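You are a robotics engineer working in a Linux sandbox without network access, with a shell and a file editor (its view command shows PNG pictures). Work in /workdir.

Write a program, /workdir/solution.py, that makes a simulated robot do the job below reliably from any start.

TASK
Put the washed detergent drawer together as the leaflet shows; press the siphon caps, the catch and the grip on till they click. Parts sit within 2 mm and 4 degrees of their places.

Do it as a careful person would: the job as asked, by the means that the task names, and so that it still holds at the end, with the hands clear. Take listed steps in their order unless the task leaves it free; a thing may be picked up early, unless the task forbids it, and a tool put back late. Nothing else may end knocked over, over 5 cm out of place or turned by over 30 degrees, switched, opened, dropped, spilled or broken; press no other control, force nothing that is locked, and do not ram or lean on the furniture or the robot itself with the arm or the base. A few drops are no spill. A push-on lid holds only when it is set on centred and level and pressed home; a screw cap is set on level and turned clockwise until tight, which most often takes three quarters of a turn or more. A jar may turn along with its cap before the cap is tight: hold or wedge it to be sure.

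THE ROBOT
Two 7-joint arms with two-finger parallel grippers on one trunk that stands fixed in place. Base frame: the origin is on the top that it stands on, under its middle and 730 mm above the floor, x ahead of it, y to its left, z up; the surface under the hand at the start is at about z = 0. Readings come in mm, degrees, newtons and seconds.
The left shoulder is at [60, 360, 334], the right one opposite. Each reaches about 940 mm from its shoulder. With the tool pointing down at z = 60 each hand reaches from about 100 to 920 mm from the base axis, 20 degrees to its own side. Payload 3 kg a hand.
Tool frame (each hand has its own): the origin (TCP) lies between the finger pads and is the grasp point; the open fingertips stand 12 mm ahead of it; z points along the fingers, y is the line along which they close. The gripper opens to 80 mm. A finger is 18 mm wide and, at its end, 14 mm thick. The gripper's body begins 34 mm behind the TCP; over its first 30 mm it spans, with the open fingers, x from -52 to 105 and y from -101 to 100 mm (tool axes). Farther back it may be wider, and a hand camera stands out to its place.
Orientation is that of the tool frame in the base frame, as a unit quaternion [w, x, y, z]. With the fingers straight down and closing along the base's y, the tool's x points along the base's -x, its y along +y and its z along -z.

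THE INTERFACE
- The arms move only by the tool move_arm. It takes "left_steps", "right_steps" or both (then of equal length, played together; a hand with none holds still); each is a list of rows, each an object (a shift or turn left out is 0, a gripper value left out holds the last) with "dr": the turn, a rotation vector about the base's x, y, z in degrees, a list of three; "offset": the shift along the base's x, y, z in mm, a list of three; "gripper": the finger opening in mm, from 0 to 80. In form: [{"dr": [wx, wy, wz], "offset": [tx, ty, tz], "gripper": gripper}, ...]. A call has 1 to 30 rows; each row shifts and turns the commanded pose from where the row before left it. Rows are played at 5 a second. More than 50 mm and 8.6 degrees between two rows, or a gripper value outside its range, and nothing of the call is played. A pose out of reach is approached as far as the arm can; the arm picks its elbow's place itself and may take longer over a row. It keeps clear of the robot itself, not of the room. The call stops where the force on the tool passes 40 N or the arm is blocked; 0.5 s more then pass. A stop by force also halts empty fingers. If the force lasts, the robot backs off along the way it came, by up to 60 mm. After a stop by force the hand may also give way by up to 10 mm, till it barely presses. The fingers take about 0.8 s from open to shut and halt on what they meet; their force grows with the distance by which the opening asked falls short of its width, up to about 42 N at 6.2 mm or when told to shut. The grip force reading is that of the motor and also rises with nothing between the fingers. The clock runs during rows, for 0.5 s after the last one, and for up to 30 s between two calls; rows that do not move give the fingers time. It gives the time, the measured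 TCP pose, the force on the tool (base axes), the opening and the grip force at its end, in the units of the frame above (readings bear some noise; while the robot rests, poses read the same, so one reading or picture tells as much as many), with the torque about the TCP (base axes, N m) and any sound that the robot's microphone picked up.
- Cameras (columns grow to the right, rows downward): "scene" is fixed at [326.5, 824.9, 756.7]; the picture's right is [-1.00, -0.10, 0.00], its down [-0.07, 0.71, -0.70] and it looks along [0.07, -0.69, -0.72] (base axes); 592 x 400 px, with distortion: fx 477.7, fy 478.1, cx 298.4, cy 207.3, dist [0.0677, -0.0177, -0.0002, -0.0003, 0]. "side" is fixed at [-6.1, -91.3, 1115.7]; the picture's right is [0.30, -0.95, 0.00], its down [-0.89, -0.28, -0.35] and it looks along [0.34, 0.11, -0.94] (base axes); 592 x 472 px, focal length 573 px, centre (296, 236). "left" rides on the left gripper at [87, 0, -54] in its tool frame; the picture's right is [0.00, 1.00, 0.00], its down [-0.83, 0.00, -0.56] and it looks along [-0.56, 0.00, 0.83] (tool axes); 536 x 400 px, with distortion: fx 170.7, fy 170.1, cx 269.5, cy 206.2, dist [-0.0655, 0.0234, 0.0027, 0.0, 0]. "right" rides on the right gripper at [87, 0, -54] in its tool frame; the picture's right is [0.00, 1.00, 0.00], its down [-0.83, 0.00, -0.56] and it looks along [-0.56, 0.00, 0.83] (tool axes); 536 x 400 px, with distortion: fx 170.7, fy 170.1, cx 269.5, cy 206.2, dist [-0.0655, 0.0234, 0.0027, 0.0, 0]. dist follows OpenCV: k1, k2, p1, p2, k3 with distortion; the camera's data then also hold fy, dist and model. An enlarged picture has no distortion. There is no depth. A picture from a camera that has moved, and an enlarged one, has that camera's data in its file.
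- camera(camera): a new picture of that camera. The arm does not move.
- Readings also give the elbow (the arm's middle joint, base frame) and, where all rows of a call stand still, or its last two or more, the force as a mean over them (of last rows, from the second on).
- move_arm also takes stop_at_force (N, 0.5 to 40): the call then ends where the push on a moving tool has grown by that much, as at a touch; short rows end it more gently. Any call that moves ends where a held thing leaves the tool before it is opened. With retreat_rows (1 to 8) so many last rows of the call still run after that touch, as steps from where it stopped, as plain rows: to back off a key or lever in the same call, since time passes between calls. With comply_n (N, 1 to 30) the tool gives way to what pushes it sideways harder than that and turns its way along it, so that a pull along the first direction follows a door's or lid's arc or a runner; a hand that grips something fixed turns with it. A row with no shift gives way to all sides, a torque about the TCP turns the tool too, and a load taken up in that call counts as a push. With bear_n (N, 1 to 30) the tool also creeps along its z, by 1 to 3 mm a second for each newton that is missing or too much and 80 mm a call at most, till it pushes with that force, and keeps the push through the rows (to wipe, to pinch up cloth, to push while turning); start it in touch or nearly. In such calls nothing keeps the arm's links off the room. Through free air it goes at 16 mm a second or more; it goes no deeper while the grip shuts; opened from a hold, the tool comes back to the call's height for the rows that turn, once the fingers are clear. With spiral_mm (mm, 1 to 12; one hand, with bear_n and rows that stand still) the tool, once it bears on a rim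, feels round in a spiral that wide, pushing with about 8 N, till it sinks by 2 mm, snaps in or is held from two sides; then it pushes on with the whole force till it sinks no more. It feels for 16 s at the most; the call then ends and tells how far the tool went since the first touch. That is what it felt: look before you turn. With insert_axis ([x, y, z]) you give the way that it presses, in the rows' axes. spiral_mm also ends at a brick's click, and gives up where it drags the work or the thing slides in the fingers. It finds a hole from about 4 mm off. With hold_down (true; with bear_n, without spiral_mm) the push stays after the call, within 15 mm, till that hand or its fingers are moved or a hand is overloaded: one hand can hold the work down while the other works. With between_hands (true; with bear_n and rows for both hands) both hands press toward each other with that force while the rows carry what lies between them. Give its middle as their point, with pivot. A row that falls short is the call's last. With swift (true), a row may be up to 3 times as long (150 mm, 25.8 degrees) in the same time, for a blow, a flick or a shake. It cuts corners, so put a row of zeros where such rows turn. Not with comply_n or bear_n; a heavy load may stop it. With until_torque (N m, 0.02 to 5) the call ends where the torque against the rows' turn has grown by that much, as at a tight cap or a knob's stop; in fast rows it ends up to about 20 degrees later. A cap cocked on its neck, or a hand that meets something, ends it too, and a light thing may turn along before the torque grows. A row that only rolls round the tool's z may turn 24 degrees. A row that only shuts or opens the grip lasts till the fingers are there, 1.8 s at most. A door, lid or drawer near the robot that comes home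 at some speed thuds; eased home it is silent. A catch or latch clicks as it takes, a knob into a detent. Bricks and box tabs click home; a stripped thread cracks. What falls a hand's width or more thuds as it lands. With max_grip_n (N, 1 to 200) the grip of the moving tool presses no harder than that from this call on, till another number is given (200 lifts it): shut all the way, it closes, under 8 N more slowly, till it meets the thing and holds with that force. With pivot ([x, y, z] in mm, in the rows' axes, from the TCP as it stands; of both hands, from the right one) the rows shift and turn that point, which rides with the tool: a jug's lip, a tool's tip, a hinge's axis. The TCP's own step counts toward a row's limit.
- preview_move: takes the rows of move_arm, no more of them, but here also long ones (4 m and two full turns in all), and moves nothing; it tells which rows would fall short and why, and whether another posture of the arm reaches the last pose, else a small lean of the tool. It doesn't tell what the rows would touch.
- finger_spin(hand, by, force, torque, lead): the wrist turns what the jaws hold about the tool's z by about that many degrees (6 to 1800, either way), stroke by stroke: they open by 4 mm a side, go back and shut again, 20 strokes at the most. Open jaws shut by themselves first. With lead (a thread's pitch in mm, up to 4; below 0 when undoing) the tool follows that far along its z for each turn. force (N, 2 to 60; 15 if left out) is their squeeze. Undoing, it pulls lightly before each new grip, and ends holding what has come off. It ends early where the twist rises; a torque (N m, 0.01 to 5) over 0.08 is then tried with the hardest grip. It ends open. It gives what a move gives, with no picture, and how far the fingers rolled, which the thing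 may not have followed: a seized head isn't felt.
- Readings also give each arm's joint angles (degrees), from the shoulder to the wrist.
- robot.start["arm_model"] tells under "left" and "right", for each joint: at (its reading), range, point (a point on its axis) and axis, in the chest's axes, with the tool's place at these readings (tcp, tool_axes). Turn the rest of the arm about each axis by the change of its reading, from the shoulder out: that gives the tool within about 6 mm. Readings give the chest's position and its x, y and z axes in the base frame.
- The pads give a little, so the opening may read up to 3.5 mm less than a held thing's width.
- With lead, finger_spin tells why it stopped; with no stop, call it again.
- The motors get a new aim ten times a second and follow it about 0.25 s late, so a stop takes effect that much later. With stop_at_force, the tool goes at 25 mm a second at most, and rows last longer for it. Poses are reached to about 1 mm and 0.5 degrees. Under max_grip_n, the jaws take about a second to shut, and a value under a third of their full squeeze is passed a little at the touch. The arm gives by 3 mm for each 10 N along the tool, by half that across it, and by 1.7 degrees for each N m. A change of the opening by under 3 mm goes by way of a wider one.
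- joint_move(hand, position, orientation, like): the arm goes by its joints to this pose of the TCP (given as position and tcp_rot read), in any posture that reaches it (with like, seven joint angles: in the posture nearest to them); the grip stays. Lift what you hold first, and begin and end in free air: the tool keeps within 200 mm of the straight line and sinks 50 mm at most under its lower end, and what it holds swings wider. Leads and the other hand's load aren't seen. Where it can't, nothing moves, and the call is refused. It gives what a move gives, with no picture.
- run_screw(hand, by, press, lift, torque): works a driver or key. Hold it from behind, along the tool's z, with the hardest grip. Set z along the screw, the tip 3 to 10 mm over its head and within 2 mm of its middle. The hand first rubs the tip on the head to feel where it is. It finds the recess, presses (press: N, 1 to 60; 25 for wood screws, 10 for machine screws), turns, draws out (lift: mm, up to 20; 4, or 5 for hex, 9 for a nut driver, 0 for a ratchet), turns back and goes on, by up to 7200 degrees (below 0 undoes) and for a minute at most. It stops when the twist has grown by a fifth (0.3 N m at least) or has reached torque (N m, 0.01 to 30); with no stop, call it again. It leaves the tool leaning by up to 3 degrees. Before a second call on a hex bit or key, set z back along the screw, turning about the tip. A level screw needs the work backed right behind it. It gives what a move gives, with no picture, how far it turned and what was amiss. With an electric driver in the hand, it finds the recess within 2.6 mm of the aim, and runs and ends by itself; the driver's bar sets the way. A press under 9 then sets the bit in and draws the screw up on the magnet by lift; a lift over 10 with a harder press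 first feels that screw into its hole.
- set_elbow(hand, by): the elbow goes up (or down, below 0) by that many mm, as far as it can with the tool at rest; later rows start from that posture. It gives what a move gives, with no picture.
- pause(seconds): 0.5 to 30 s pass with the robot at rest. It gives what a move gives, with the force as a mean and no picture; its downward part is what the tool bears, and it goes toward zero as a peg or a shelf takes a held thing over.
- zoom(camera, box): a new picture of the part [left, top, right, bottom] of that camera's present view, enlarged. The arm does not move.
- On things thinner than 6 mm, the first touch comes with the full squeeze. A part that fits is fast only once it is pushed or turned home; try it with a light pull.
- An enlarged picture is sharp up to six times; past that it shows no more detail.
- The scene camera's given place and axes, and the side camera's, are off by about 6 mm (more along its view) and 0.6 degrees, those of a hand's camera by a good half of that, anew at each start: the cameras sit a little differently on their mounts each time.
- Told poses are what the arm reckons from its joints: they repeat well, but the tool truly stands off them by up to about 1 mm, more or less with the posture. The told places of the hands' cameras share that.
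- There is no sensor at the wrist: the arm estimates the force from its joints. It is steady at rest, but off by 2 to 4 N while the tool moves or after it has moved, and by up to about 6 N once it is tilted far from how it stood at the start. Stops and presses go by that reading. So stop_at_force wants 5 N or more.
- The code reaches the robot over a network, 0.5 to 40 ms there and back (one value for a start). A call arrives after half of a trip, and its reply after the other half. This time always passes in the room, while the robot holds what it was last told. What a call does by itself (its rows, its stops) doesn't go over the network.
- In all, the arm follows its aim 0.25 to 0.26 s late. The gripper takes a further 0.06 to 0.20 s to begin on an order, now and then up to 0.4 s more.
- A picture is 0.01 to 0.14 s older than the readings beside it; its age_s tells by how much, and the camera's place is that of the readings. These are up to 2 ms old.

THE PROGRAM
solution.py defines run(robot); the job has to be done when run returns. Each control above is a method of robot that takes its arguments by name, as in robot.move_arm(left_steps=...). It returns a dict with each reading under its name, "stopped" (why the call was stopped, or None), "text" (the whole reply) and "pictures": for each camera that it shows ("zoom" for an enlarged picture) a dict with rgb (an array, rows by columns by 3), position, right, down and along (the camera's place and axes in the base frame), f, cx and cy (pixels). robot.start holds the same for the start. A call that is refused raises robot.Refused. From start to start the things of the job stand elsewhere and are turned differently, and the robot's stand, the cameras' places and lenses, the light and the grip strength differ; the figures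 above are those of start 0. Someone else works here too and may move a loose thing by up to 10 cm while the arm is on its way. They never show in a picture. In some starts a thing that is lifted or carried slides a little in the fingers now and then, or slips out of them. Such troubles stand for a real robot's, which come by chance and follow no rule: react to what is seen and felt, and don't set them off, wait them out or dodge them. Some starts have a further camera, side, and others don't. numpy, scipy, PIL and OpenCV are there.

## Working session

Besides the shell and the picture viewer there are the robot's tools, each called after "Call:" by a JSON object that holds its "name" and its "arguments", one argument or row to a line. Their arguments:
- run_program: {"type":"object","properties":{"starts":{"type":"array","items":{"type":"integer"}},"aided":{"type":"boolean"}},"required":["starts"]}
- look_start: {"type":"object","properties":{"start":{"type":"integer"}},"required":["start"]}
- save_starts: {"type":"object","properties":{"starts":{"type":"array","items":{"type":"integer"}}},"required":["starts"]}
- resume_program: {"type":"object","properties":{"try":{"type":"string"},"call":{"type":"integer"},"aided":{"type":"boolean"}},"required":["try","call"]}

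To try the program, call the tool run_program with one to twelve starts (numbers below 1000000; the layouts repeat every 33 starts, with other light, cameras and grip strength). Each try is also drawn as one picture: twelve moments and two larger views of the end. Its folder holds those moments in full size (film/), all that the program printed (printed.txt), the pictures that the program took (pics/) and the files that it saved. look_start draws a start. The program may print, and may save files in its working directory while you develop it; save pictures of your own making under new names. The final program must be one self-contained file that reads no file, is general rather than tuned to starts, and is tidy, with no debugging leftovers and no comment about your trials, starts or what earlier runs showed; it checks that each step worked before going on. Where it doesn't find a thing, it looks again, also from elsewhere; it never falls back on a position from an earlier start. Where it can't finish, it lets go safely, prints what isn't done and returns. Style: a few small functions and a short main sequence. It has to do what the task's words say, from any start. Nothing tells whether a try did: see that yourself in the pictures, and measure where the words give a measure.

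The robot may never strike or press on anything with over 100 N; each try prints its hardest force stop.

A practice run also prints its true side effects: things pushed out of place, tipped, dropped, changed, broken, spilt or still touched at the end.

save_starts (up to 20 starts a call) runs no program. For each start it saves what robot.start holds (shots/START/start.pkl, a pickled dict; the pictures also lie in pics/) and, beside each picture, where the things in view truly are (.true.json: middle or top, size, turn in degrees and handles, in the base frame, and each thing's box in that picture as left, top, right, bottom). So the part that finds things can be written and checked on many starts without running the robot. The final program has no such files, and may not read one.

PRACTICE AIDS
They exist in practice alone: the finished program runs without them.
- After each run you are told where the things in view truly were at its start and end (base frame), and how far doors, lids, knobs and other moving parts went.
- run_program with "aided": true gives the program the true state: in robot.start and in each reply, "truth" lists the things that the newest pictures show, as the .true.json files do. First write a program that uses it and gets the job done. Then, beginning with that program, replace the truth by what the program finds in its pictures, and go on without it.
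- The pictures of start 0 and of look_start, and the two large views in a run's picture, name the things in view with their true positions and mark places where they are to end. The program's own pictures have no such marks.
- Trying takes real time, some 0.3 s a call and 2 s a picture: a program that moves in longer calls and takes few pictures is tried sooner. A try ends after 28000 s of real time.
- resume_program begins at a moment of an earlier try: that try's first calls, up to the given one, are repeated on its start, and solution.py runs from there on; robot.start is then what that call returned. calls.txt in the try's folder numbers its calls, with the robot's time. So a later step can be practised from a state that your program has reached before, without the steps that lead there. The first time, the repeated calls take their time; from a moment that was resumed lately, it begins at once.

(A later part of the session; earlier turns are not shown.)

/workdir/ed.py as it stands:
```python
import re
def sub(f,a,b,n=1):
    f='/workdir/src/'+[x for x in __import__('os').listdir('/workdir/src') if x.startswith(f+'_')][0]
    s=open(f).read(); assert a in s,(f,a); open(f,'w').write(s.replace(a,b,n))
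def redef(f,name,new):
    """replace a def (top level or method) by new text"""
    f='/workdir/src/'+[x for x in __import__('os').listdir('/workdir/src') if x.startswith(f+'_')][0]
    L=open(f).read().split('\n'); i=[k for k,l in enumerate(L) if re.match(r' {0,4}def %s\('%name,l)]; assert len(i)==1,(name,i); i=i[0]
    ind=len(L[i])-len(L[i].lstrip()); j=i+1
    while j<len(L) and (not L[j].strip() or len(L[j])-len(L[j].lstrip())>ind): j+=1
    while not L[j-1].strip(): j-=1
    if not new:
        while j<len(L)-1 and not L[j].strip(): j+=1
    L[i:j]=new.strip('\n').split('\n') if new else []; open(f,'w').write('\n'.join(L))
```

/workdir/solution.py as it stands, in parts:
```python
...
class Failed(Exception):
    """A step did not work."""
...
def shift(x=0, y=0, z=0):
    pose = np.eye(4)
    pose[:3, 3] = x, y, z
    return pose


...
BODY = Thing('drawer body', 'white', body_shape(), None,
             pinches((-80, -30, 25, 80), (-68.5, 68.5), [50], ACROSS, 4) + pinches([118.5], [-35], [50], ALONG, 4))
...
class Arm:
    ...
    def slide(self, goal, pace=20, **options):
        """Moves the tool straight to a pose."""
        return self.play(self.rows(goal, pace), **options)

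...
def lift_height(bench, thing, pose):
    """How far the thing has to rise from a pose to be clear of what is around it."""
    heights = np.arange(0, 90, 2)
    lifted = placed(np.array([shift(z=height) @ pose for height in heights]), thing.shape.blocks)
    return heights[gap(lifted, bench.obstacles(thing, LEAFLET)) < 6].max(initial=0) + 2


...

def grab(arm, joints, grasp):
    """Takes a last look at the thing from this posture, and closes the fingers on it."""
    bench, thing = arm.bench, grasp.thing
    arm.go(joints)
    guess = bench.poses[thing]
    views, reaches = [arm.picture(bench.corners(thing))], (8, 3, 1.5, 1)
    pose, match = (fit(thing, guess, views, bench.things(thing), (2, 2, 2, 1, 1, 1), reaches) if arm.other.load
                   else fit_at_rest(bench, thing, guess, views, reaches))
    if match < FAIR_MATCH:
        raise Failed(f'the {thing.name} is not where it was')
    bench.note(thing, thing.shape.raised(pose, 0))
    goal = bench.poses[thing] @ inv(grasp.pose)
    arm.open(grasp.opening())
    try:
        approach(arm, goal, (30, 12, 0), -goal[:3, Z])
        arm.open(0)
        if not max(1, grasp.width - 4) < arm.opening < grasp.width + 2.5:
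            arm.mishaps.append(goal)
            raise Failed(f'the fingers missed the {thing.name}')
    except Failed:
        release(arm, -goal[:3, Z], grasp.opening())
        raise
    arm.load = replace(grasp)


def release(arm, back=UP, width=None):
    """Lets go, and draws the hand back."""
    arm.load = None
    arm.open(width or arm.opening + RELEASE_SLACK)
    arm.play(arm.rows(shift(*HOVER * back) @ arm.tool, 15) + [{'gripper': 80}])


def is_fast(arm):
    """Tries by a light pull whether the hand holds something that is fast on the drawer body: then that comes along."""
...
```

```bash
cd /workdir && cat src/d_motion.py && cat build.sh
```

```text
# ---------------------------------------------------------------- moving the arms

@dataclass(eq=False)
class Grasp:
    thing: Thing
    pose: np.ndarray        # of the thing in the tool frame
    width: float
    unsteadiness: float
    slack: float = 16       # how much wider than the thing the fingers open to take it
    tries: int = 0          # at putting the thing in

    def opening(self, slack_=None):
        return min(80, self.width + (slack_ or self.slack))


class Bench:
    """The robot, and where everything is believed to be."""

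    def __init__(self, robot):
        self.robot, self.readings = robot, dict(robot.start)
        self.arms = [Arm(self, 'left'), Arm(self, 'right')]
        self.area = np.array([(-100, -490), (720, 490)])        # the part of the table known to be free of walls
        self.poses, self.fitted, self.views, self.clicks = {}, [], [], 0
        self.random = np.random.default_rng(0)
        self.rough = set()                                      # the things that were only seen from afar

    def call(self, control, **arguments):
        reply = getattr(self.robot, control)(**arguments)
        self.readings.update(reply)
        heard = reply['text'].partition('heard:')[2].partition('\n')[0]
        self.clicks += heard.count('snap') - heard.count('pop')     # a part pops when it comes undone again
        return reply

    def note(self, thing, pose):
        """Records where a thing is; what is fitted to the drawer body goes along with it."""
        for part in self.fitted if thing is BODY else []:
            self.poses[part] = pose @ inv(self.poses[BODY]) @ self.poses[part]
        self.poses[thing] = pose

    def count_as_fitted(self, thing):
        self.note(thing, self.poses[BODY] @ thing.seat)
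        self.fitted.append(thing)

    @contextmanager
    def supposing(self):
        """Lets the poses be changed for a while, to think a move through."""
        poses = dict(self.poses)
        try:
            yield
        finally:
            self.poses = poses

    @property
    def wanted(self):
        """The part whose turn it is."""
        return next((part for part in STEPS if part not in self.fitted), None)

    def free_arms(self):
        return [arm for arm in self.arms if not arm.load]

    def loose_parts(self):
        return [part for part in STEPS if part not in self.fitted + [arm.held for arm in self.arms]]

    def corners(self, thing):
        return carry(self.poses[thing], thing.shape.bounds)

    def things(self, *but):
        blocks = [placed(pose, grown(thing.shape.blocks, 4 * (thing in self.rough)))
                  for thing, pose in self.poses.items() if thing not in but]
        return np.vstack(blocks or [np.zeros((0, 16))])

    def assembly(self):
        """The drawer body with what is fitted to it."""
        return self.things(*set(self.poses) - {BODY, *self.fitted})

    def screens(self, thing, pose):
        """What would hide parts of a thing at this pose."""
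        with self.supposing():
            self.note(thing, pose)
            return self.things(thing)

    def surroundings(self, *but):
        """All that stands on the table, with the robot at rest."""
        return np.vstack([self.obstacles(*but)[1:], *[arm.neighbours() for arm in self.arms]])

    def obstacles(self, *but):
        """The things, the table and its two walls; till the leaflet is found, all room that it might take up."""
        (far, left), wide = self.area[1], (-1500, 1500)
        room = [block((far, 1500), wide, wide, 15), block(wide, (left, 1500), wide, 15)]
        if LEAFLET not in self.poses:
            room.append(block((80, 1500), wide, (0, 275)))
        return np.vstack([TABLE, room, self.things(*but)])


def shortest_path(lengths, passable):
    """The way from node 0 to node 1 of a graph whose links are only tested when they are needed."""
    passable = cache(passable)
    for _ in range(250):
        towards, path = dijkstra(lengths, indices=1, return_predecessors=True)[1], [0]
        while towards[path[-1]] >= 0:
            a, b = path[-1], towards[path[-1]]
            if not passable(a, b):
                lengths[a, b] = lengths[b, a] = np.inf
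                lengths[[a, b]] += 40       # other links of these nodes are likely to be blocked too
                break
            path.append(b)
        if path[-1] == 1:
            return path[1:]


class Arm:
    REST = np.array([0, -40, 0, 105, 0, 115, 0.])

    def __init__(self, bench, name):
        self.bench, self.name = bench, name
        model = bench.readings['arm_model'][name]
        self.signs = np.where(np.arange(7) % 2, 1, np.sign(model['axis'][0][Z]))
        self.limits = np.sort(np.array(model['range']) * self.signs[:, None])
        mirror = np.diag([1., self.signs[0], 1, 1])     # one arm is the mirror image of the other
        self.limbs = [placed(mirror, balls) for balls in LINK_BALLS]
        self.shoulder = shift(*np.add(bench.readings['chest position'], model['point'][0]))
        self.first_picture = bench.readings['pictures'][name]
        self.bias = np.zeros(3)                     # from the told tool position to that of the latest picture
        self.told_mount = inv(self.tool) @ camera_pose(self.first_picture)
        self.mount = self.told_mount
        self.table_tone = None                      # how its camera renders the table
        self.load = None                            # the grasp of what it holds
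        self.mishaps = []                           # the tool poses at which something went wrong

    def read(self, what):
        return np.array(self.bench.readings[f'{self.name}_{what}'])

    @property
    def other(self):
        return next(arm for arm in self.bench.arms if arm is not self)

    @property
    def held(self):
        return self.load and self.load.thing

    @property
    def joints(self):
        return self.read('joint angles') * self.signs

    @property
    def opening(self):
        return float(self.read('grip_width'))

    @property
    def tool(self):
        pose = shift(*self.read('position') + self.bias)
        pose[:3, :3] = Rotation.from_quat(np.roll(self.read('tcp_rot'), -1)).as_matrix()
        return pose

    @property
    def camera(self):
        return self.tool @ self.mount

    def tool_at(self, joints):
        return link_poses(self.shoulder, joints)[-1]

    def hand(self, tools, opening=None):
        """The blocks of the hand at these poses: empty with the given opening, or else as it is now."""
        blocks = [placed(tools, PALM + finger_blocks(self.opening if opening is None else opening))]
        if self.load and opening is None:
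            blocks.append(placed(tools @ self.load.pose, self.load.thing.shape.blocks))
        return np.concatenate(blocks, -2)

    def outline(self, joints):
        links, parts = link_poses(self.shoulder, joints), self.limbs + [PALM + finger_blocks(self.opening)]
        return np.vstack([placed(self.shoulder, FOOT), *map(placed, links, parts)])

    def neighbours(self):
        """The mast, and the other arm where it rests."""
        return np.vstack([MAST, self.other.outline(self.REST)])

    def clearance(self, joints, obstacles, opening=None):
        """For each posture, the hand's distance from the obstacles, and the least of the arm's other distances."""
        links = link_poses(self.shoulder, joints)
        limbs, hand = list(map(placed, links, self.limbs)), self.hand(links[-1], opening)
        base = np.hstack([placed(np.tile(self.shoulder, (len(joints), 1, 1)), FOOT), limbs[0], limbs[1][:, :2]])
        feet = np.vstack([placed(arm.shoulder, KEEP_OUT) for arm in self.bench.arms])
        others = [gap(np.hstack([*limbs[4:], hand]), base), gap(placed(links[-1], PALM), feet),
                  gap(np.hstack([*limbs[2:], hand]), self.neighbours()), gap(np.hstack(limbs[2:]), obstacles)]
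        return gap(hand, obstacles), np.min(others, 0)

    def strain(self, joints):
        """How awkward each posture is, and how far from the present one."""
        return (norm((joints - EASY_POSTURE) * [0.5, 0.3, 1, 0.3, 1, 0.3, 0.2], axis=-1) / 100
                + norm(joints - self.joints, axis=-1) / 300 + 5 / (1 + slack(self.limits, joints).clip(0)))

    def folding(self, tool):
        """A cost for tool poses at which the arm may fold up tight, where straight moves get stuck."""
        x, y, z = (inv(tool) @ self.shoulder)[:3, 3]
        wrist_to_shoulder = np.hypot(np.hypot(x, y) - 88, z + 207)
        return np.clip((245 - wrist_to_shoulder) / 12, 0, 4) ** 2

    def misgiving(self, stroke):
        """A cost for going back to where something went wrong, the more so with the tool turned the same way."""
        steps = [step_between(np.array(stroke), pose) for pose in self.mishaps]
        return sum(3 for step in steps for part in (step, step[:, :3]) if norm(part, axis=1).min() < 12)

    def reach(self, stroke, obstacles, opening=None):
        """The cost and posture at the stroke's first pose from which the tool best goes through the others."""
        joints = postures(self.shoulder, self.limits, stroke[-1])
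        cost = np.zeros(len(joints))
        for tool in reversed(stroke):
            if not len(joints):
                break
            joints = follow(self.shoulder, joints, tool)
            free, own = self.clearance(joints, obstacles, opening)
            missed = abs(self.tool_at(joints) - tool).max((1, 2))
            good = (free > 0.5) & (own > 8) & (slack(self.limits, joints) > 2) & (missed < 0.5)
            joints, cost = joints[good], np.maximum(cost, self.strain(joints) + (30 - own) ** 2 / 100)[good]
        risk = max(map(self.folding, stroke)) + self.misgiving(stroke)
        return (cost.min() + risk, joints[cost.argmin()]) if len(joints) else NO_PLAN

    def waypoints(self, ends):
        """Postures worth trying between two others: about the straight way, above it, and close to its ends."""
        random = self.bench.random
        vias = ends[0] + random.uniform(-0.1, 1.1, (80, 1)).clip(0, 1) * (ends[1] - ends[0])
        detours = ((self.REST - vias) * random.uniform(0, 1, vias.shape) ** np.resize((3, 0.5), 7)
                   + random.normal(0, 20, vias.shape))
        line, near = np.tile(np.linspace(*ends, 7), (3, 1)), np.tile(ends, (16, 1))
        shifts = np.vstack([np.outer(np.repeat((30, 60, 100), 7), UP), random.uniform((-70, -70, 0), 70, (32, 3))])
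        bases = np.vstack([line, near])
        shifted = follow(self.shoulder, bases, np.array([shift(*step) for step in shifts]) @ self.tool_at(bases))
        return np.vstack([vias + random.uniform(0, 1, (80, 1)) * detours, shifted]).clip(*(self.limits + (6, -6)).T)

    def route(self, goal):
        """Postures that lead to the goal by clear straight moves of the joints; the margin shrinks toward the ends."""
        obstacles = np.vstack([self.bench.obstacles(self.held), self.other.outline(self.other.joints)])
        ends = np.array([self.joints, goal])
        at_ends = np.array(self.clearance(ends, obstacles))[..., None]

        def clear(joints):
            need = at_ends - 2 + margin ** 2 / 1000 * norm(joints - ends[:, None], axis=2)
            return (np.array(self.clearance(joints, obstacles)) > need.min(1).clip(None, margin)).all(0)

        def passable(a, b):
            return clear(np.linspace(nodes[a], nodes[b], int(norm(nodes[a] - nodes[b]) / 3) + 13)).all()

        for margin in (20, 20, 14, 14, 10, 10, 6, 6, 6):
            vias = self.waypoints(ends)
            nodes = np.vstack([ends, vias[clear(vias)]])
            heights = self.tool_at(nodes)[:, Z, 3] * bool(self.load)
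            lengths = norm(nodes[:, None] - nodes, axis=2) + abs(heights[:, None] - heights) / 4 + 40
            if path := shortest_path(lengths, passable):
                return nodes[path]
        raise NoWay(f'the {self.name} arm has no clear way')

    def call(self, control, **arguments):
        """Makes a move, and notices if the load is lost on the way."""
        reply = self.bench.call(control, **arguments)
        if thing := self.held:
            self.bench.note(thing, self.tool @ self.load.pose)
            if reply['stopped'] and 'stop_at_force' not in arguments:
                self.bench.call('pause', seconds=0.5)
            if self.opening < 1:
                self.load = None
                self.bench.note(thing, thing.shape.lowered(self.bench.poses[thing]))
                self.get_clear(80)
                self.open(80)
                raise Failed(f'the {thing.name} slipped out of the fingers')
        return reply

    def swing(self, joints, halvings=3):
        """Turns the joints straight to a posture, in shorter stages if need be."""
        tool = self.tool_at(joints)
        try:
            reply = self.call('joint_move', hand=self.name, position=tool[:3, 3].tolist(),
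                              orientation=np.roll(Rotation.from_matrix(tool[:3, :3]).as_quat(), 1).tolist(),
                              like=(joints * self.signs).tolist())
        except self.bench.robot.Refused:
            if halvings:
                for stage in ((self.joints + joints) / 2, joints):
                    self.swing(stage, halvings - 1)
                return
            reply = self.slide(tool)
        self.check(reply, tool, 12)

    def check(self, reply, goal, tolerance):
        """Makes sure that a move got to its goal."""
        if norm((self.tool - goal)[:3, 3]) > tolerance:
            if reply['stopped']:
                raise Blocked(f'the {self.name} arm met something')
            raise NoWay(f'the {self.name} arm fell short')

    @contextmanager
    def attempt(self, tool):
        """Remembers the tool pose if what is tried there fails, so that another is chosen next time."""
        try:
            yield
        except (NoWay, Blocked):
            self.mishaps.append(tool)
            raise

    def get_clear(self, opening=None):
        """Lifts the hand straight up till it touches nothing, as it is now or with the given opening."""
        for _ in range(5):
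            if gap(self.hand(self.tool[None], opening), self.bench.obstacles(self.held, self.other.held, LEAFLET)) > 1:
                return
            self.slide(shift(z=20) @ self.tool, 5, stop_at_force=12)
        raise NoWay(f'the {self.name} hand does not get clear')

    def go(self, goal):
        """Moves through free air into a posture."""
        if abs(goal - self.joints).max() < 1:
            return
        if goal is not self.REST and not self.other.load:
            self.other.go(self.REST)
        self.get_clear()
        with self.attempt(self.tool_at(goal)):
            for via in self.route(goal):
                for joints in np.linspace(self.joints, via, 2 + int(norm(via - self.joints) / 90))[1:]:
                    self.swing(joints)

    def rows(self, goal, pace):
        step = step_between(self.tool, goal)
        count = int(np.clip(np.ceil(max(norm(step[:3]) / pace, norm(step[3:]) / min(8, pace / 2))), 1, 28))
        return [{'offset': (step[:3] / count).tolist(), 'dr': (step[3:] / count).tolist()}] * count

    def play(self, rows, **options):
        return self.call('move_arm', **{self.name + '_steps': rows}, **options)

    def slide(self, goal, pace=20, **options):
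        """Moves the tool straight to a pose."""
        return self.play(self.rows(goal, pace), **options)

    def open(self, width):
        return self.play([{'gripper': float(np.clip(width, 0, 80))}])

    def picture(self, points=None):
        """A view from the hand's camera, enlarged to the given points if there are any."""
        if points is None:
            picture = self.bench.robot.camera(camera=self.name)['pictures'][self.name]
        else:
            size = np.array(self.first_picture['rgb'].shape[1::-1])
            rays, distortion = carry(inv(self.camera), points), np.array(self.first_picture.get('dist', [0.] * 5))
            pixels = cv2.projectPoints((rays / rays[:, 2:].clip(1)).clip(-2, 2), np.zeros(3), np.zeros(3),
                                       lens_of(self.first_picture), distortion)[0][:, 0]
            low = (pixels.min(0) - 12).clip(0, size - 30)
            high = (pixels.max(0) + 12).clip(low + 30, size)
            picture = self.bench.robot.zoom(camera=self.name, box=[int(v) for v in (*low, *high)])['pictures']['zoom']
        view = View(self, picture)
        self.bias = view.tool[:3, 3] - self.read('position')
        return view

    def viewpoints(self, points, used=()):
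        """Costs and postures from which the camera sees a box aslant, and not as the used views do; best first."""
        sides = points[[1, 2, 4]] - points[0]
        middle, obstacles, found = points.mean(0), self.bench.obstacles(), []
        if self.other.load:
            obstacles = np.vstack([obstacles, self.other.outline(self.other.joints)])
        near = max(190, 1.5 * norm(points - middle, axis=1).max())
        screens = np.vstack([obstacles, placed(self.shoulder, FOOT), self.neighbours()])
        screens = screens[(abs(screens[:, :3] - middle) > np.ptp(points, axis=0) / 2).any(1)]
        stances = (1, -10), (1.1, 5), (1.3, -25), (1.3, 20), (1.5, -10), (2, 0), (2, -25), (2.6, -15)
        for yaw, (far, lean) in product(range(0, 360, 24), stances):
            tool = turn(Z, yaw) @ DOWN @ turn(Y, lean)
            camera = tool @ self.mount
            eye = middle - near * far * camera[:3, Z]
            hidden = screened((points + middle) / 2, eye, screens).mean()
            stale = sum(max(0, camera[:3, Z] @ view.camera[:3, Z] - 0.5) for view in used)
            joints = postures(self.shoulder, self.limits, shift(*eye - camera[:3, 3]) @ tool)[::3]
            facing = abs(unit(sides) @ camera[:3, Z])
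            edge_on = max(0, 0.35 - facing.min()) + 1.5 * max(0, 0.7 - facing @ unit(1 / norm(sides, axis=1)))
            found += zip(self.strain(joints) + 2 * far + 6 * (hidden + stale + edge_on), joints)
        found.sort(key=COST)
        for first in range(0, len(found), 50):
            batch = found[first:first + 50]
            free = np.minimum(*self.clearance(np.array([joints for _, joints in batch]), obstacles))
            yield from (option for option, distance in zip(batch, free) if distance > 25)


#!/bin/sh
# build.sh -> final program; build.sh debug -> with the practice log; build.sh chaos -> also drops things on purpose
cd /workdir; cat src/[a-h]_*.py $( [ -n "$1" ] && echo src/x_debug.py ) $( [ "$1" = chaos ] && echo src/y_chaos.py ) > solution.py; python3 -m py_compile solution.py && wc -l solution.py
```

```bash
cd /workdir && cat src/f_finding.py && diff -r src src_final_a
```

```text
# ---------------------------------------------------------------- finding the things

SURE_MATCH, GOOD_MATCH, FAIR_MATCH = 0.35, 0.27, 0.2


def survey(bench):
    """Takes fresh wide views of the whole table."""
    bench.views = []
    for arm, side in zip(bench.arms, (1, -1)):
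        for x, y, yaw in ((330, 340, 0), (240, 130, 20), (400, 60, 50), (560, 330, 165)):
            tool = turn(Z, -side * yaw) @ DOWN @ turn(Y, 15)
            tool = shift(*(x, side * y, 480) - (tool @ arm.mount)[:3, 3]) @ tool
            joints = arm.reach([tool], bench.obstacles())[1]
            if joints is not None and not arm.load:
                arm.go(joints)
                bench.views.append(arm.picture())


def measure_table(bench):
    for arm in bench.arms:
        arm.table_tone = np.median([view.table_tone for view in bench.views if view.arm is arm], 0)
    everywhere = np.array([(-300, -1100), (1000, 1100)])
    places = grid(everywhere, 0, 10)
    table = colour_vote(bench.views, bench.things(), everywhere, ['table'])(places) > 0.6
    xs, ys = places[0, table.sum(0) > 35, X], places[table.sum(1) > 25, 0, Y]
    bench.area = np.array([(xs.min(), ys.min()), (xs.max(), ys.max())])


def share_over(bench, support, points):
    if support not in bench.poses:
        return 0
    offsets = carry(inv(bench.poses[support]), points) - support.shape.middle
    return (abs(offsets) < support.shape.size / 2)[:, :2].all(1).mean()


def fit_at_rest(bench, thing, guess, views, reaches):
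    """Fits a thing that lies flat on the table or the rack, or else is propped up somehow."""
    points = carry(guess, thing.shape.marks[:, 0])
    on_rack, in_body = (share_over(bench, support, points) * (thing in STEPS) for support in (RACK, BODY))
    laid, slip, level = thing.shape.laid(guess, RACK_FLOOR * round(on_rack)), max(3, reaches[0] / 2), (guess, 0)
    if in_body < 0.3:
        level = fit(thing, laid, views, bench.screens(thing, laid), (slip, slip, slip / 5, 0.4, 0.4, 6), reaches)
    if thing not in STEPS or level[1] > SURE_MATCH and on_rack in (0, 1) and tilt_of(laid) < 1:
        return level
    if on_rack or in_body or gap(placed(laid[None], thing.shape.blocks), bench.things(thing)) < 5:
        start = thing.shape.raised(guess, RACK_FLOOR * on_rack)
        propped = fit(thing, start, views, bench.things(thing), (slip, slip, 3, 5, 5, 6), reaches)
        return propped if propped[1] > 1.1 * level[1] else level
    return level


def fit_by_hue(bench, thing, guess, views, reaches):
    """Like fit_at_rest, but the match falls if the hue is wrong or a part would stick inside something else."""
    pose, match = fit_at_rest(bench, thing, guess, views, reaches)
    if thing in STEPS:
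        points = carry(pose, thing.shape.fringe)
        inside = sunk(points, bench.things(thing, RACK, *bench.loose_parts())) & (points[:, Z] > 8)
        match *= max(0, 1 - 5 * inside.mean())
    return pose, match * hue_match(thing, pose, views, bench.screens(thing, pose))


def variants(thing, pose):
    """The poses that a rough look may have taken for this one."""
    undersides = thing.shape.undersides[:None if thing in STEPS else 1]
    poses = [pose @ flip for flip in thing.shape.lookalikes]
    return [p for p in poses if (undersides @ p[Z, :3]).min() < -0.8] or [pose]


def best_variant(bench, thing, pose, views, reaches):
    results = [fit_by_hue(bench, thing, variant, views, reaches) for variant in variants(thing, pose)]
    return max(results, key=lambda result: result[1] * credit(result[0]))


def credit(pose):
    return 1 if tilt_of(pose) < 20 else 0.85


def search(bench, thing, fallen):
    """Rough poses of the thing in the wide views, likeliest first."""
    rests, whole, found = {}, [thing] + bench.fitted * (thing is BODY), []
    for pose in [np.eye(4), turn(X, 90), turn(Y, 90), turn(X, 150)][:None if fallen else 1]:
        rest = thing.shape.laid(pose)
        rests.setdefault(round(carry(rest, thing.shape.corners)[:, Z].max() / 8), rest)
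    vote = cache(partial(colour_vote, bench.views, bench.things(RACK, *whole), bench.area))
    for propped in {False, fallen}:
        options = []
        for rest in rests.values():
            colours = frozenset(part.colour_at(rest) for part in whole)
            options += candidates(thing, vote(colours, 64 if propped else 14), bench.area, rest, propped)
        options.sort(key=COST, reverse=True)
        reaches = (16 if propped else max(16, thing.shape.size.max() / 5), 16)
        for merit, guess in options[:2 if propped else 5]:
            if merit >= 0.4 * abs(options[0][0]):
                pose, match = best_variant(bench, thing, guess, bench.views, reaches)
                found.append((-merit * match, pose))
    return [pose for _, pose in sorted(found, key=COST)]


def look_at(points, arms, used=(), wide=False):
    """A view of the corners of a box, from another side than the used views."""
    options = [(cost, joints, arm) for arm in arms for cost, joints in islice(arm.viewpoints(points, used), 0, 20, 5)]
    for _, joints, arm in sorted(options, key=COST):
        with suppress(NoWay):
            arm.go(joints)
            return arm.picture(None if wide else points)
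    raise NoWay('no camera gets a view')


def inspect(bench, thing, guess):
    """Looks closely where the thing is supposed to be, till it is clear how it lies. Tells whether it is there."""
    views, pose, reaches = [], guess, (max(16, thing.shape.size.max() / 6), 16, 6, 2.5, 1.5)
    while len(views) < 4:
        views.append(look_at(carry(pose, thing.shape.bounds), bench.free_arms(), views))
        pose = best_variant(bench, thing, pose, views[-1:], reaches)[0]
        options = [fit_at_rest(bench, thing, p, views[-1:], reaches[1:])[0] for p in variants(thing, pose)]
        matches = np.array([[fit_by_hue(bench, thing, p, [view], reaches[2:])[1] for view in views] for p in options])
        edges = np.array([[len(thing.shape.edges(view.eye_in(p))[0]) for view in views] for p in options])
        totals = (matches * np.sqrt(edges / edges.mean(0))).sum(1) * [credit(p) for p in options]
        pose, best, rivals = options[totals.argmax()], matches[totals.argmax()], np.sort(totals)[:-1]
        if best[-1] > GOOD_MATCH and totals.max() - rivals.max(initial=GOOD_MATCH) > 0.12:
            break
        if best.max() < GOOD_MATCH:
            pose = guess
            if len(views) >= 2:
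                return False
    if len(thing.alike) > 2:        # a round part is taken as rolled so that its x is level
        pose = pose @ turn(Z, np.degrees(np.arctan2(-pose[Z, X], pose[Z, Y])))
    on_rack = thing in STEPS and share_over(bench, RACK, carry(pose, thing.shape.corners)) == 1
    bench.note(thing, thing.shape.raised(pose, RACK_FLOOR * on_rack))
    bench.rough.discard(thing)
    return True


def calibrate(arm):
    """Finds how the camera truly sits on the hand, from views of the drawer body from three sides.
    Tells whether the views agree."""
    bench, views = arm.bench, []
    while len(views) < 3:
        views.append(look_at(bench.corners(BODY), [arm], views))
    fits = [fit(BODY, bench.poses[BODY], [view], bench.things(BODY), (8, 8, 5, 0.6, 0.6, 4)) for view in views]
    if min(match for _, match in fits) < GOOD_MATCH:
        return False
    seen = [carry(inv(view.camera) @ pose, BODY.shape.bounds) for view, (pose, _) in zip(views, fits)]

    def unpack(x):
        return arm.told_mount @ nudged(np.eye(4), x[:6]), shift(*x[6:8]) @ turn(Z, x[8])

    def misfit(x):
        mount, body = unpack(x)
        errors = [carry(view.tool @ mount, corners) - carry(body, BODY.shape.bounds)
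                  for view, corners in zip(views, seen)]
        return np.append(errors, x[:6] / (4, 4, 7, 0.5, 0.5, 0.5))

    body = fits[0][0]
    best = least_squares(misfit, [*np.zeros(6), *body[:2, 3], np.degrees(np.arctan2(body[Y, X], body[X, X]))])
    if abs(best.fun[:-6]).max() > 3:
        return False
    arm.mount, bench.poses[BODY] = unpack(best.x)
    bench.rough.discard(BODY)
    return True


def look_around(bench, pose):
    """Takes fresh wide views of the table around a pose."""
    bench.views = []
    while len(bench.views) < 4:
        region = box((-110, 110), (-110, 110), (0, 40)) + [*pose[:2, 3], 0]
        bench.views.append(look_at(region, bench.free_arms(), bench.views, wide=True))


def locate(bench, thing):
    """Finds the thing exactly: where it was last seen, or else around there, or else anywhere on the table."""
    if inspect(bench, thing, bench.poses[thing]):
        return
    for look in (partial(look_around, pose=bench.poses[thing]), survey):
        look(bench)
        if any(inspect(bench, thing, guess) for guess in search(bench, thing, thing in STEPS)[:4]):
            return
    raise Failed(f'the {thing.name} was not found')


def spot(bench, things):
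    """Notes roughly where these things are in the wide views."""
    for thing in things:
        for _ in range(3):
            if poses := search(bench, thing, thing is LONG):
                bench.note(thing, poses[0])
                bench.rough.add(thing)
                break
            survey(bench)
        else:
            raise Failed(f'the {thing.name} was not found')


def look_again(bench, *but):
    """Notes anew where the drawer body and the loose parts are."""
    survey(bench)
    spot(bench, [part for part in bench.loose_parts() if part not in but])
    locate(bench, BODY)


def take_stock(bench):
    for arm in bench.arms:
        position = arm.tool[:3, 3]
        arm.slide(shift(*(position + (-40, 0, 60)).clip((300, -600, 340), (570, 340, 450)) - position) @ arm.tool, 40)
    survey(bench)
    measure_table(bench)
    spot(bench, (LEAFLET, BODY))
    for arm in reversed(bench.arms):
        if not any(calibrate(arm) or locate(bench, BODY) for _ in range(4)):
            raise Failed('the drawer body could not be measured')
    bench.note(LEAFLET, fit_at_rest(bench, LEAFLET, bench.poses[LEAFLET], bench.views, (16, 8))[0])
    spot(bench, (RACK, GREEN_CAP, BLUE_CAP, SHORT, GATE, COVER, CATCH, PANEL, GRIP, LONG))
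    with suppress(Failed):
        locate(bench, RACK)


diff -r src/d_motion.py src_final_a/d_motion.py
262d261
<                 self.get_clear(80)
298,299c297,298
<     def get_clear(self, opening=None):
<         """Lifts the hand straight up till it touches nothing, as it is now or with the given opening."""
---
>     def get_clear(self):
>         """Lifts the hand straight up till it and its load touch nothing."""
301c300
<             if gap(self.hand(self.tool[None], opening), self.bench.obstacles(self.held, self.other.held, LEAFLET)) > 1:
---
>             if gap(self.hand(self.tool[None]), self.bench.obstacles(self.held, self.other.held, LEAFLET)) > 1:
diff -r src/g_planning.py src_final_a/g_planning.py
200,203d199
< def now_or_regrasped(bench, thing, planner):
<     return [planner, via_table(bench, thing, [planner])]
< 
< 
206c202
<     plain = now_or_regrasped(bench, thing, via_seat) + [via_other_hand(bench, thing)]
---
>     plain = [via_seat, via_table(bench, thing, [via_seat]), via_other_hand(bench, thing)]
247a244
>     rakes = [part for part in (COVER, PANEL, GRIP) if part not in bench.fitted + [thing]]
249,253c246,248
<     for rake in (part for part in (COVER, PANEL, GRIP) if part not in bench.fitted + [thing]):
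<         if plan_pick(bench, rake, now_or_regrasped(bench, rake, planner)):
<             locate(bench, rake)
<             if action := plan_pick(bench, rake, now_or_regrasped(bench, rake, planner)):
<                 return action
---
>     for rake in (part for part in rakes if plan_pick(bench, part, [planner])):
>         locate(bench, rake)
>         return plan_pick(bench, rake, [planner])
diff -r src/h_handling.py src_final_a/h_handling.py
21,22c21,22
<     bench.note(thing, thing.shape.raised(pose, 0))
<     goal = bench.poses[thing] @ inv(grasp.pose)
---
>     bench.note(thing, pose)
>     goal = pose @ inv(grasp.pose)
204,205c204,205
<     except Failed:      # a part that sticks is let go to right itself, and one that slipped may have dropped in
<         if arm.load and not any(is_fast(arm) for _ in range(7)):
---
>     except Failed:
>         if not any(is_fast(arm) for _ in range(7)):     # a part that sticks is let go, so that it can right itself
219,220c219
<             onward = (planners(bench, thing) if arm.held is thing
<                       else now_or_regrasped(bench, arm.held, via_sweep(bench, thing)))
---
>             onward = planners(bench, thing) if arm.held is thing else [via_sweep(bench, thing)]
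251c250
<         except Exception as why:        # whatever went wrong, the next move starts from a fresh look
---
>         except Failed as why:
280c279
<     except Exception as why:
---
>     except (Failed, robot.Refused) as why:
```

```bash
cd /workdir && cat > edit12.py <<'EOF'
from ed import *
sub('h', """    grab(arm, joints, grasp)
    if not is_fast(arm):
        arm.slide(shift(z=lift_height(bench, thing, bench.poses[thing]) + 25) @ arm.tool, 10)
        return
    release(arm)
    if norm((bench.poses[thing] - bench.poses[BODY] @ thing.seat)[:3, 3]) > 10:
        raise Failed(f'the {thing.name} does not come away from the drawer body')
""", """    grab(arm, joints, grasp)
    clicked = thing is bench.wanted and thing.clicks and bench.clicks > 0       # it stood on its seat, and went home
    if not (clicked or is_fast(arm)):
        arm.slide(shift(z=lift_height(bench, thing, bench.poses[thing]) + 25) @ arm.tool, 10)
        return
    release(arm)
    if norm((bench.poses[thing] - bench.poses[BODY] @ thing.seat)[:3, 3]) > 10:
        raise Failed(f'the {thing.name} does not come away from the drawer body')
    if clicked and bench.clicks < 1:
        raise Failed(f'the {thing.name} does not sit right')
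""")
EOF
python3 edit12.py && ./build.sh && awk 'length>120{print FILENAME": "FNR": "length}' solution.py; python3 -m pyflakes solution.py 2>/dev/null; grep -n "print(\|open(\s*['\"]\|pickle\|truth" solution.py; cp -r src src_final_b; cp solution.py solution_final_b.py
```

```text
1809 solution.py
234:                found.setdefault(self.imprint(pose), shift(*self.centre) @ pose)
237:    def imprint(self, pose):
1340:            found.setdefault(shape.imprint(rest), []).append((rest, pose, wobble))
1363:            if (key := (arm, thing.shape.imprint(rest))) not in good_spots:
1808:        print(f'Stopped: {why}. Not fitted:', ', '.join(thing.name for thing in STEPS if thing not in bench.fitted))
```

```bash
cd /workdir && sed -n 150,284p src/g_planning.py
```

```text
            if cost < np.inf and gap(placed(place @ pose[None], thing.shape.blocks), obstacles) > 25:
                more, theirs = arm.other.reach([other @ shift(z=-HOVER), other],
                                               np.vstack([obstacles, arm.outline(joints)]), taken.opening())
                yield cost + more + taken.unsteadiness, partial(hand_over, arm, joints, taken, theirs)

    def plans(arm, given):
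        for taker, taken in takers():
            if taker is not arm and gap(hand(taken), hand(given, RELEASE_SLACK)) > 12:
                yield cheapest(meetings(arm, given, taken), 3)
    return lambda arm, grasp: cheapest(plans(arm, grasp), 2)


def pick_cost(bench, thing, limit=np.inf):
    """About what it costs to pick the thing up where it lies, if it is under the limit."""
    pose = bench.poses[thing]
    options = product(handy(bench, grasps(thing), pose), bench.arms)
    costs = (cost + reach_to_pick(arm, grasp, pose)[0] for (cost, grasp), arm in options if cost < limit)
    return next((cost for cost in costs if cost < limit), np.inf)


def within_reach(bench, thing):
    return pick_cost(bench, thing) < np.inf


def room_along(bench, thing, path, *but):
    """How much room a thing has around it at each of these poses on the table."""
    return gap(placed(path, thing.shape.blocks), bench.surroundings(thing, *but))


def via_sweep(bench, thing):
    """A planner to use a held part as a rake, for a thing that lies where no hand gets at it."""
    pose, corners, sweeps = bench.poses[thing], bench.corners(thing), []
    for far, yaw in [] if within_reach(bench, thing) else product((100, 60), range(0, 360, 15)):
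        frame = shift(*corners.mean(0)[:2]) @ turn(Z, yaw)
        path = np.array([shift(*frame[:3, X] * distance) for distance in range(0, far + 1, 10)])
        with bench.supposing():
            bench.note(thing, path[-1] @ pose)
            if room_along(bench, thing, path[1:] @ pose).min() > 3 and (cost := pick_cost(bench, thing, 9)) < 9:
                sweeps.append((cost, frame @ shift(carry(inv(frame), corners)[:, X].min() - 6), path))

    def plans(arm, grasp):
        for (later, behind, path), spin, side in product(sorted(sweeps, key=COST), turn(Z, (0, 90, 180, 270)), SIDES):
            front, half, _ = carry(spin, grasp.thing.shape.bounds).max(0)
            start = behind @ shift(-front, side * (half - 12), 2) @ spin
            if half > front and grasp.tries < 2 and room_along(bench, grasp.thing, path @ start, thing).min() > 8:
                cost, joints = reach_to_put(arm, grasp, start)
                yield cost + later, partial(sweep, arm, joints, start, path[-1], thing)
    return lambda arm, grasp: cheapest(plans(arm, grasp), 6)


def now_or_regrasped(bench, thing, planner):
    return [planner, via_table(bench, thing, [planner])]


def planners(bench, thing):
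    """The ways on for a thing once it is held, plainest first."""
    plain = now_or_regrasped(bench, thing, via_seat) + [via_other_hand(bench, thing)]
    return plain + [via_table(bench, thing, plain)]


def anywhere(bench, thing):
    """The ways to put a held thing aside."""
    return [via_table(bench, thing, [via_seat]), via_table(bench, thing), via_table(bench, thing, steady=False)]


def plan_pick(bench, thing, onward, limit=np.inf, tight=False):
    """Plans to pick a thing up, at a cost under the limit, so that one of the onward planners can go on with it."""
    pose = bench.poses[thing]
    options = [replace(grasp, slack=TIGHT_SLACK) if tight else grasp for grasp in grasps(thing)]
    options = list(product(handy(bench, options, pose), bench.arms))
    reach = cache(lambda arm, grasp: reach_to_pick(arm, grasp, pose))

    def plans(planner):
        for (awkwardness, grasp), arm in options:
            cost, joints = reach(arm, grasp)
            if cost < limit:
                yield awkwardness + cost + planner(arm, grasp)[0], partial(pick, arm, joints, grasp)

    for planner in onward if any(reach(arm, grasp)[0] < limit for (_, grasp), arm in options) else []:
        if action := cheapest(plans(planner), 24 if planner is via_seat else 6)[1]:
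            return action


def plan_clearing(bench, thing):
    """Plans to pick up another part that stands in the way of this one."""
    loose = [(norm((bench.poses[part] - bench.poses[thing])[:2, 3]), part) for part in bench.loose_parts()]
    for other in (part for distance, part in sorted(loose, key=COST) if distance < 300 and part is not thing):
        with bench.supposing():
            del bench.poses[other]
            helps = plan_pick(bench, thing, planners(bench, thing))
        if helps:
            locate(bench, other)
            if action := plan_pick(bench, other, anywhere(bench, other)[:2]):
                return action


def plan_raking(bench, thing):
    """Plans to pick up a long part with which this one can be swept into reach."""
    planner = via_sweep(bench, thing)
    for rake in (part for part in (COVER, PANEL, GRIP) if part not in bench.fitted + [thing]):
        if plan_pick(bench, rake, now_or_regrasped(bench, rake, planner)):
            locate(bench, rake)
            if action := plan_pick(bench, rake, now_or_regrasped(bench, rake, planner)):
                return action


def plan_drag(bench, suits):
    """Plans the least shift of the drawer body after which the test suits holds."""
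    pose, middle = bench.poses[BODY], shift(*BODY.shape.middle)
    steps = {(*(turn(Z, way)[:2, X] * far).round(), 0, 0, 0, spin)
             for way, far, spin in product(range(0, 360, 30), (0, 20, 40, 80, 120), (0, -12, 12, -24, 24))}
    for step in sorted(steps, key=norm):
        path = np.array([nudged(pose @ middle, part) @ inv(middle) for part in np.linspace(0, step, 5)])
        room = room_along(bench, BODY, path, *bench.fitted).clip(None, 6)
        with bench.supposing():
            bench.note(BODY, path[-1])
            if room.min() < room[0] or not suits():
                continue

        def plan(arm, grasp):
            first, last = path[[0, -1]] @ inv(grasp.pose)
            cost, joints = arm.reach([shift(z=HOVER) @ first, first, shift(z=HOVER) @ last, last],
                                     bench.obstacles(BODY, *bench.fitted), 20)
            return cost + grasp.unsteadiness, partial(drag_body, arm, joints, grasp, last @ inv(first))

        upright = [grasp for _, grasp in handy(bench, grasps(BODY), pose) if tilt_of(grasp.pose) > 160
                   and gap(placed(pose @ inv(grasp.pose)[None], PALM + finger_blocks(20)), bench.assembly()) > 2]
        if action := cheapest((plan(arm, grasp) for grasp in upright for arm in bench.arms), 12)[1]:
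            return action


def can_seat(bench, things, limit=np.inf):
    return all(any(seating_grasps(bench, thing, limit)) for thing in things)
```

```bash
cd /workdir && sed -n 1,149p src/g_planning.py; cat t_rake2.py
```

```text
# ---------------------------------------------------------------- planning the moves

TIGHT_SLACK, RELEASE_SLACK, WIDE_SLACK, HOVER = 6, 10, 26, 60


def cheapest(plans, enough):
    """The cheapest of the first few plans that can be carried out. A plan is a cost and what to do."""
    return min(islice((plan for plan in plans if plan[0] < np.inf), enough), key=COST, default=NO_PLAN)


@cache
def grasps(thing):
    """All the ways to hold a thing."""
    found = {}
    for (point, closing, width, back, shaky), flip, lean in product(thing.pinches, (0, 180), range(0, 360, 15)):
        tool, approach = shift(*point), ACROSS if closing @ UP else -UP
        tool[:3, :3] = np.column_stack([np.cross(closing, approach), closing, approach])
        tool = tool @ turn(Z, flip) @ turn(Y, lean) @ shift(z=-back)
        if gap(placed(tool[None], PALM + finger_blocks(width + 3)), thing.shape.blocks) > 0.3:
            unsteadiness = norm((point - thing.shape.middle)[:2]) / 40 + back / 7 + shaky
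            for pose in inv(turn(Z, thing.alike) @ tool):
                found.setdefault(tuple(pose.round(3).ravel()), Grasp(thing, pose, width, unsteadiness))
    return list(found.values())


def handy(bench, options, pose, slack_=None):
    """The grasps that leave the hand room with their thing at this pose, each with its awkwardness, best first."""
    if not options:
        return []
    tools = pose @ inv([grasp.pose for grasp in options])
    hands = np.array([placed(tool, PALM + finger_blocks(grasp.opening(slack_))) for tool, grasp in zip(tools, options)])
    free, above = gap(hands, bench.obstacles(options[0].thing)[1:], 12), gap(hands, TABLE, 1)
    costs = (180 - tilt_of(tools)) / 10 + (12 - free) ** 2 / 40 + [grasp.unsteadiness for grasp in options]
    return [(costs[i], options[i]) for i in np.argsort(costs) if free[i] > 1 and above[i] > 0.5]


def lift_height(bench, thing, pose):
    """How far the thing has to rise from a pose to be clear of what is around it."""
    heights = np.arange(0, 90, 2)
    lifted = placed(np.array([shift(z=height) @ pose for height in heights]), thing.shape.blocks)
    return heights[gap(lifted, bench.obstacles(thing, LEAFLET)) < 6].max(initial=0) + 2


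def reach_to_pick(arm, grasp, pose):
    tool = pose @ inv(grasp.pose)
    stroke = [tool @ shift(z=-HOVER), tool @ shift(z=-HOVER / 2), shift(z=30) @ tool, tool]
    return arm.reach(stroke, arm.bench.obstacles(grasp.thing), grasp.opening())


def reach_to_put(arm, grasp, pose):
    bench, thing, tool = arm.bench, grasp.thing, pose @ inv(grasp.pose)
    room = arm.folding(tool) < 9 and handy(bench, [grasp], pose, RELEASE_SLACK)
    if not room or room_along(bench, thing, pose[None], BODY, *bench.fitted) < 3:
        return NO_PLAN
    height = lift_height(bench, thing, pose) + 25
    stroke = [shift(z=height) @ tool, shift(z=HOVER) @ tool, shift(z=HOVER / 2) @ tool, tool]
    cost, joints = arm.reach(stroke, bench.obstacles(thing), grasp.opening(RELEASE_SLACK))
    return cost + room[0][0], joints


def via_seat(arm, grasp):
    """Plans to put a held thing into its seat."""
    def plan(seat):
        cost, joints = reach_to_put(arm, grasp, arm.bench.poses[BODY] @ seat)
        return cost, partial(insert, arm, joints, seat)
    return cheapest(map(plan, grasp.thing.seat @ turn(Z, grasp.thing.alike)), 6) if grasp.tries < 3 else NO_PLAN


def seating_grasps(bench, thing, limit=np.inf):
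    """The arms and grasps with which the thing can be put into its seat, at a cost under the limit."""
    seat = bench.poses[BODY] @ thing.seat
    options = product(handy(bench, grasps(thing), seat, RELEASE_SLACK), bench.arms)
    return ((arm, grasp) for (_, grasp), arm in options if reach_to_put(arm, grasp, seat)[0] < limit)


def free_spots(bench, thing):
    """A few places on the table with much room around them, and not by the part whose turn it is; best first."""
    places, spots = grid(bench.area + [(0, 130), (-130, -130)], 0, 25).reshape(-1, 3), []
    places = places[places[:, X] > 190]
    reserved = [ball(*bench.poses[bench.wanted][:3, 3], 150)] if thing is not bench.wanted else []
    taken = np.vstack([bench.surroundings(thing), *reserved])
    room = gap(np.array([[ball(*place, 0)] for place in places]), taken, 170)
    for place in places[np.argsort(norm(places - (400, 0, 0), axis=1) / 5 - room)]:
        if len(spots) < 8 and all(norm(place - other) > 100 for other in spots):
            spots.append(place)
    return spots


@cache
def landings(grasp):
    """The ways to let a held thing go on the table, upright ones first: the pose that it comes to rest in,
    the pose nearest to that which the hand allows, and how likely it is to topple instead (surely at 1)."""
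    shape, hand, found = grasp.thing.shape, PALM + finger_blocks(grasp.opening(RELEASE_SLACK)), {}
    for lean in range(-90, 91, 5):
        pose = shape.lowered(DOWN @ turn(Y, lean) @ shift(*-carry(grasp.pose, shape.middle)) @ grasp.pose)
        rest = shape.laid(pose)
        tip, size = norm(step_between(pose, rest)[3:]), np.ptp(carry(rest, shape.corners), axis=0)
        if gap(placed(pose @ inv(grasp.pose)[None], hand), TABLE) > 0.6:
            wobble = (tip + 4) / min(35, np.degrees(np.arctan2(size[:2].min(), size[Z])))
            found.setdefault(shape.imprint(rest), []).append((rest, pose, wobble))
    return sorted((min(ways, key=itemgetter(2)) for ways in found.values()), key=lambda way: tilt_of(way[0]))


def via_table(bench, thing, onward=(), steady=True):
    """A planner to set a held thing down, where it can be taken again for one of the onward planners."""
    spots = np.array([shift(*spot) @ turn(Z, yaw) for spot in free_spots(bench, thing) for yaw in range(0, 360, 45)])
    leads_on = cache(lambda arm, grasp: any(planner(arm, grasp)[1] for planner in onward))
    good_spots = {}

    def spots_for(giver, rest):
        near = norm((spots - giver.shoulder)[:, :2, 3], axis=1) < 700
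        roomy = spots[near & (room_along(bench, thing, spots @ rest) > 20)]
        if not onward or not len(roomy):
            return roomy
        options = product(handy(bench, grasps(thing), roomy[0] @ rest, WIDE_SLACK), bench.arms)
        takers = list(islice(((arm, grasp) for (_, grasp), arm in options if leads_on(arm, grasp)), 10))
        return (spot for spot in roomy
                if any(handy(bench, [grasp], spot @ rest, WIDE_SLACK) and reach_to_pick(arm, grasp, spot @ rest)[0] < 6
                       for arm, grasp in takers))

    def plans(arm, grasp):
        for rest, pose, wobble in (way for way in landings(grasp) if way[2] < 0.7 or not steady):
            if (key := (arm, thing.shape.imprint(rest))) not in good_spots:
                good_spots[key] = list(islice(spots_for(arm, rest), 16))
            for spot in good_spots[key]:
                cost, joints = reach_to_put(arm, grasp, spot @ pose)
                yield cost + 15 * wobble + tilt_of(rest) / 10, partial(set_down, arm, joints, spot @ pose)
    return lambda arm, grasp: cheapest(plans(arm, grasp), 3)


def via_other_hand(bench, thing):
    """A planner to pass a held thing to the other hand, in a grasp that suits its seat."""
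    takers = cache(lambda: list(seating_grasps(bench, thing)))
    places = [shift(*(place + (400, 0, 0)) / 2 + height * UP)
              for place in free_spots(bench, thing)[:2] for height in (180, 260)]
    spins = np.tile(np.eye(4), (3000, 1, 1))
    spins[:, :3, :3] = Rotation.random(len(spins), 0).as_matrix()
    poses = spins @ shift(*-thing.shape.middle)

    def hand(grasp, slack_=None):
        wrist = [ball(0, 0, -132, 47), ball(0, 0, -187, 48)]
        return placed(inv(grasp.pose)[None], wrist + PALM + finger_blocks(grasp.opening(slack_)))

    def meetings(arm, given, taken):
        obstacles = bench.obstacles(thing)
        outward = (poses @ (inv(given.pose) - inv(taken.pose)))[:, Y, Z] * arm.shoulder[Y, 3]
        for place, pose in product(places, poses[np.argsort(outward)[:20:4]]):
            tool, other = place @ pose @ inv(given.pose), place @ pose @ inv(taken.pose)
            cost, joints = arm.reach([tool, tool @ shift(z=-HOVER)], obstacles, given.opening(RELEASE_SLACK))
from rl import *
import ds
D=runlog('406346'); ks=[i for i,m in enumerate(D['marks']) if m['label'].startswith('next_move release')]
b=bench_at(D,ks[-1]); ds.locate=lambda *a:None
def show(act):
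    if not act: return None
    n,a=act.func.__name__,act.args; return n,a[0].name,(a[2].thing.name,a[2].width) if n=='pick' else (a[2][:3,3],tilt_of(a[2])) if n!='hand_over' else ''
if sys.argv[1]=='a':
    for k in range(2):
        pl=via_sweep(b,CATCH); sw=dict(zip(pl.__closure__[0].cell_contents.__code__.co_freevars,[c.cell_contents for c in pl.__closure__[0].cell_contents.__closure__]))['sweeps']
        print('sweeps',[(round(c,1),p[-1][:2,3].round()) for c,_,p in sw])
        if k==0:
            print('grip reach',pick_cost(b,GRIP),show(plan_pick(b,GRIP,anywhere(b,GRIP))),show(plan_pick(b,GRIP,anywhere(b,GRIP),tight=True)))
            with b.supposing():
                b.note(PANEL,shift(450,-350,0)); print('upright panel',show(plan_pick(b,PANEL,[pl])))
            del b.poses[GRIP]
else:
    for i,p in enumerate(planners(b,PANEL)+anywhere(b,PANEL)):
        t=time.time(); act=plan_pick(b,PANEL,[p]); print(i,show(act),act and show(p(act.args[0],act.args[2])[1]),round(time.time()-t),flush=True)
```

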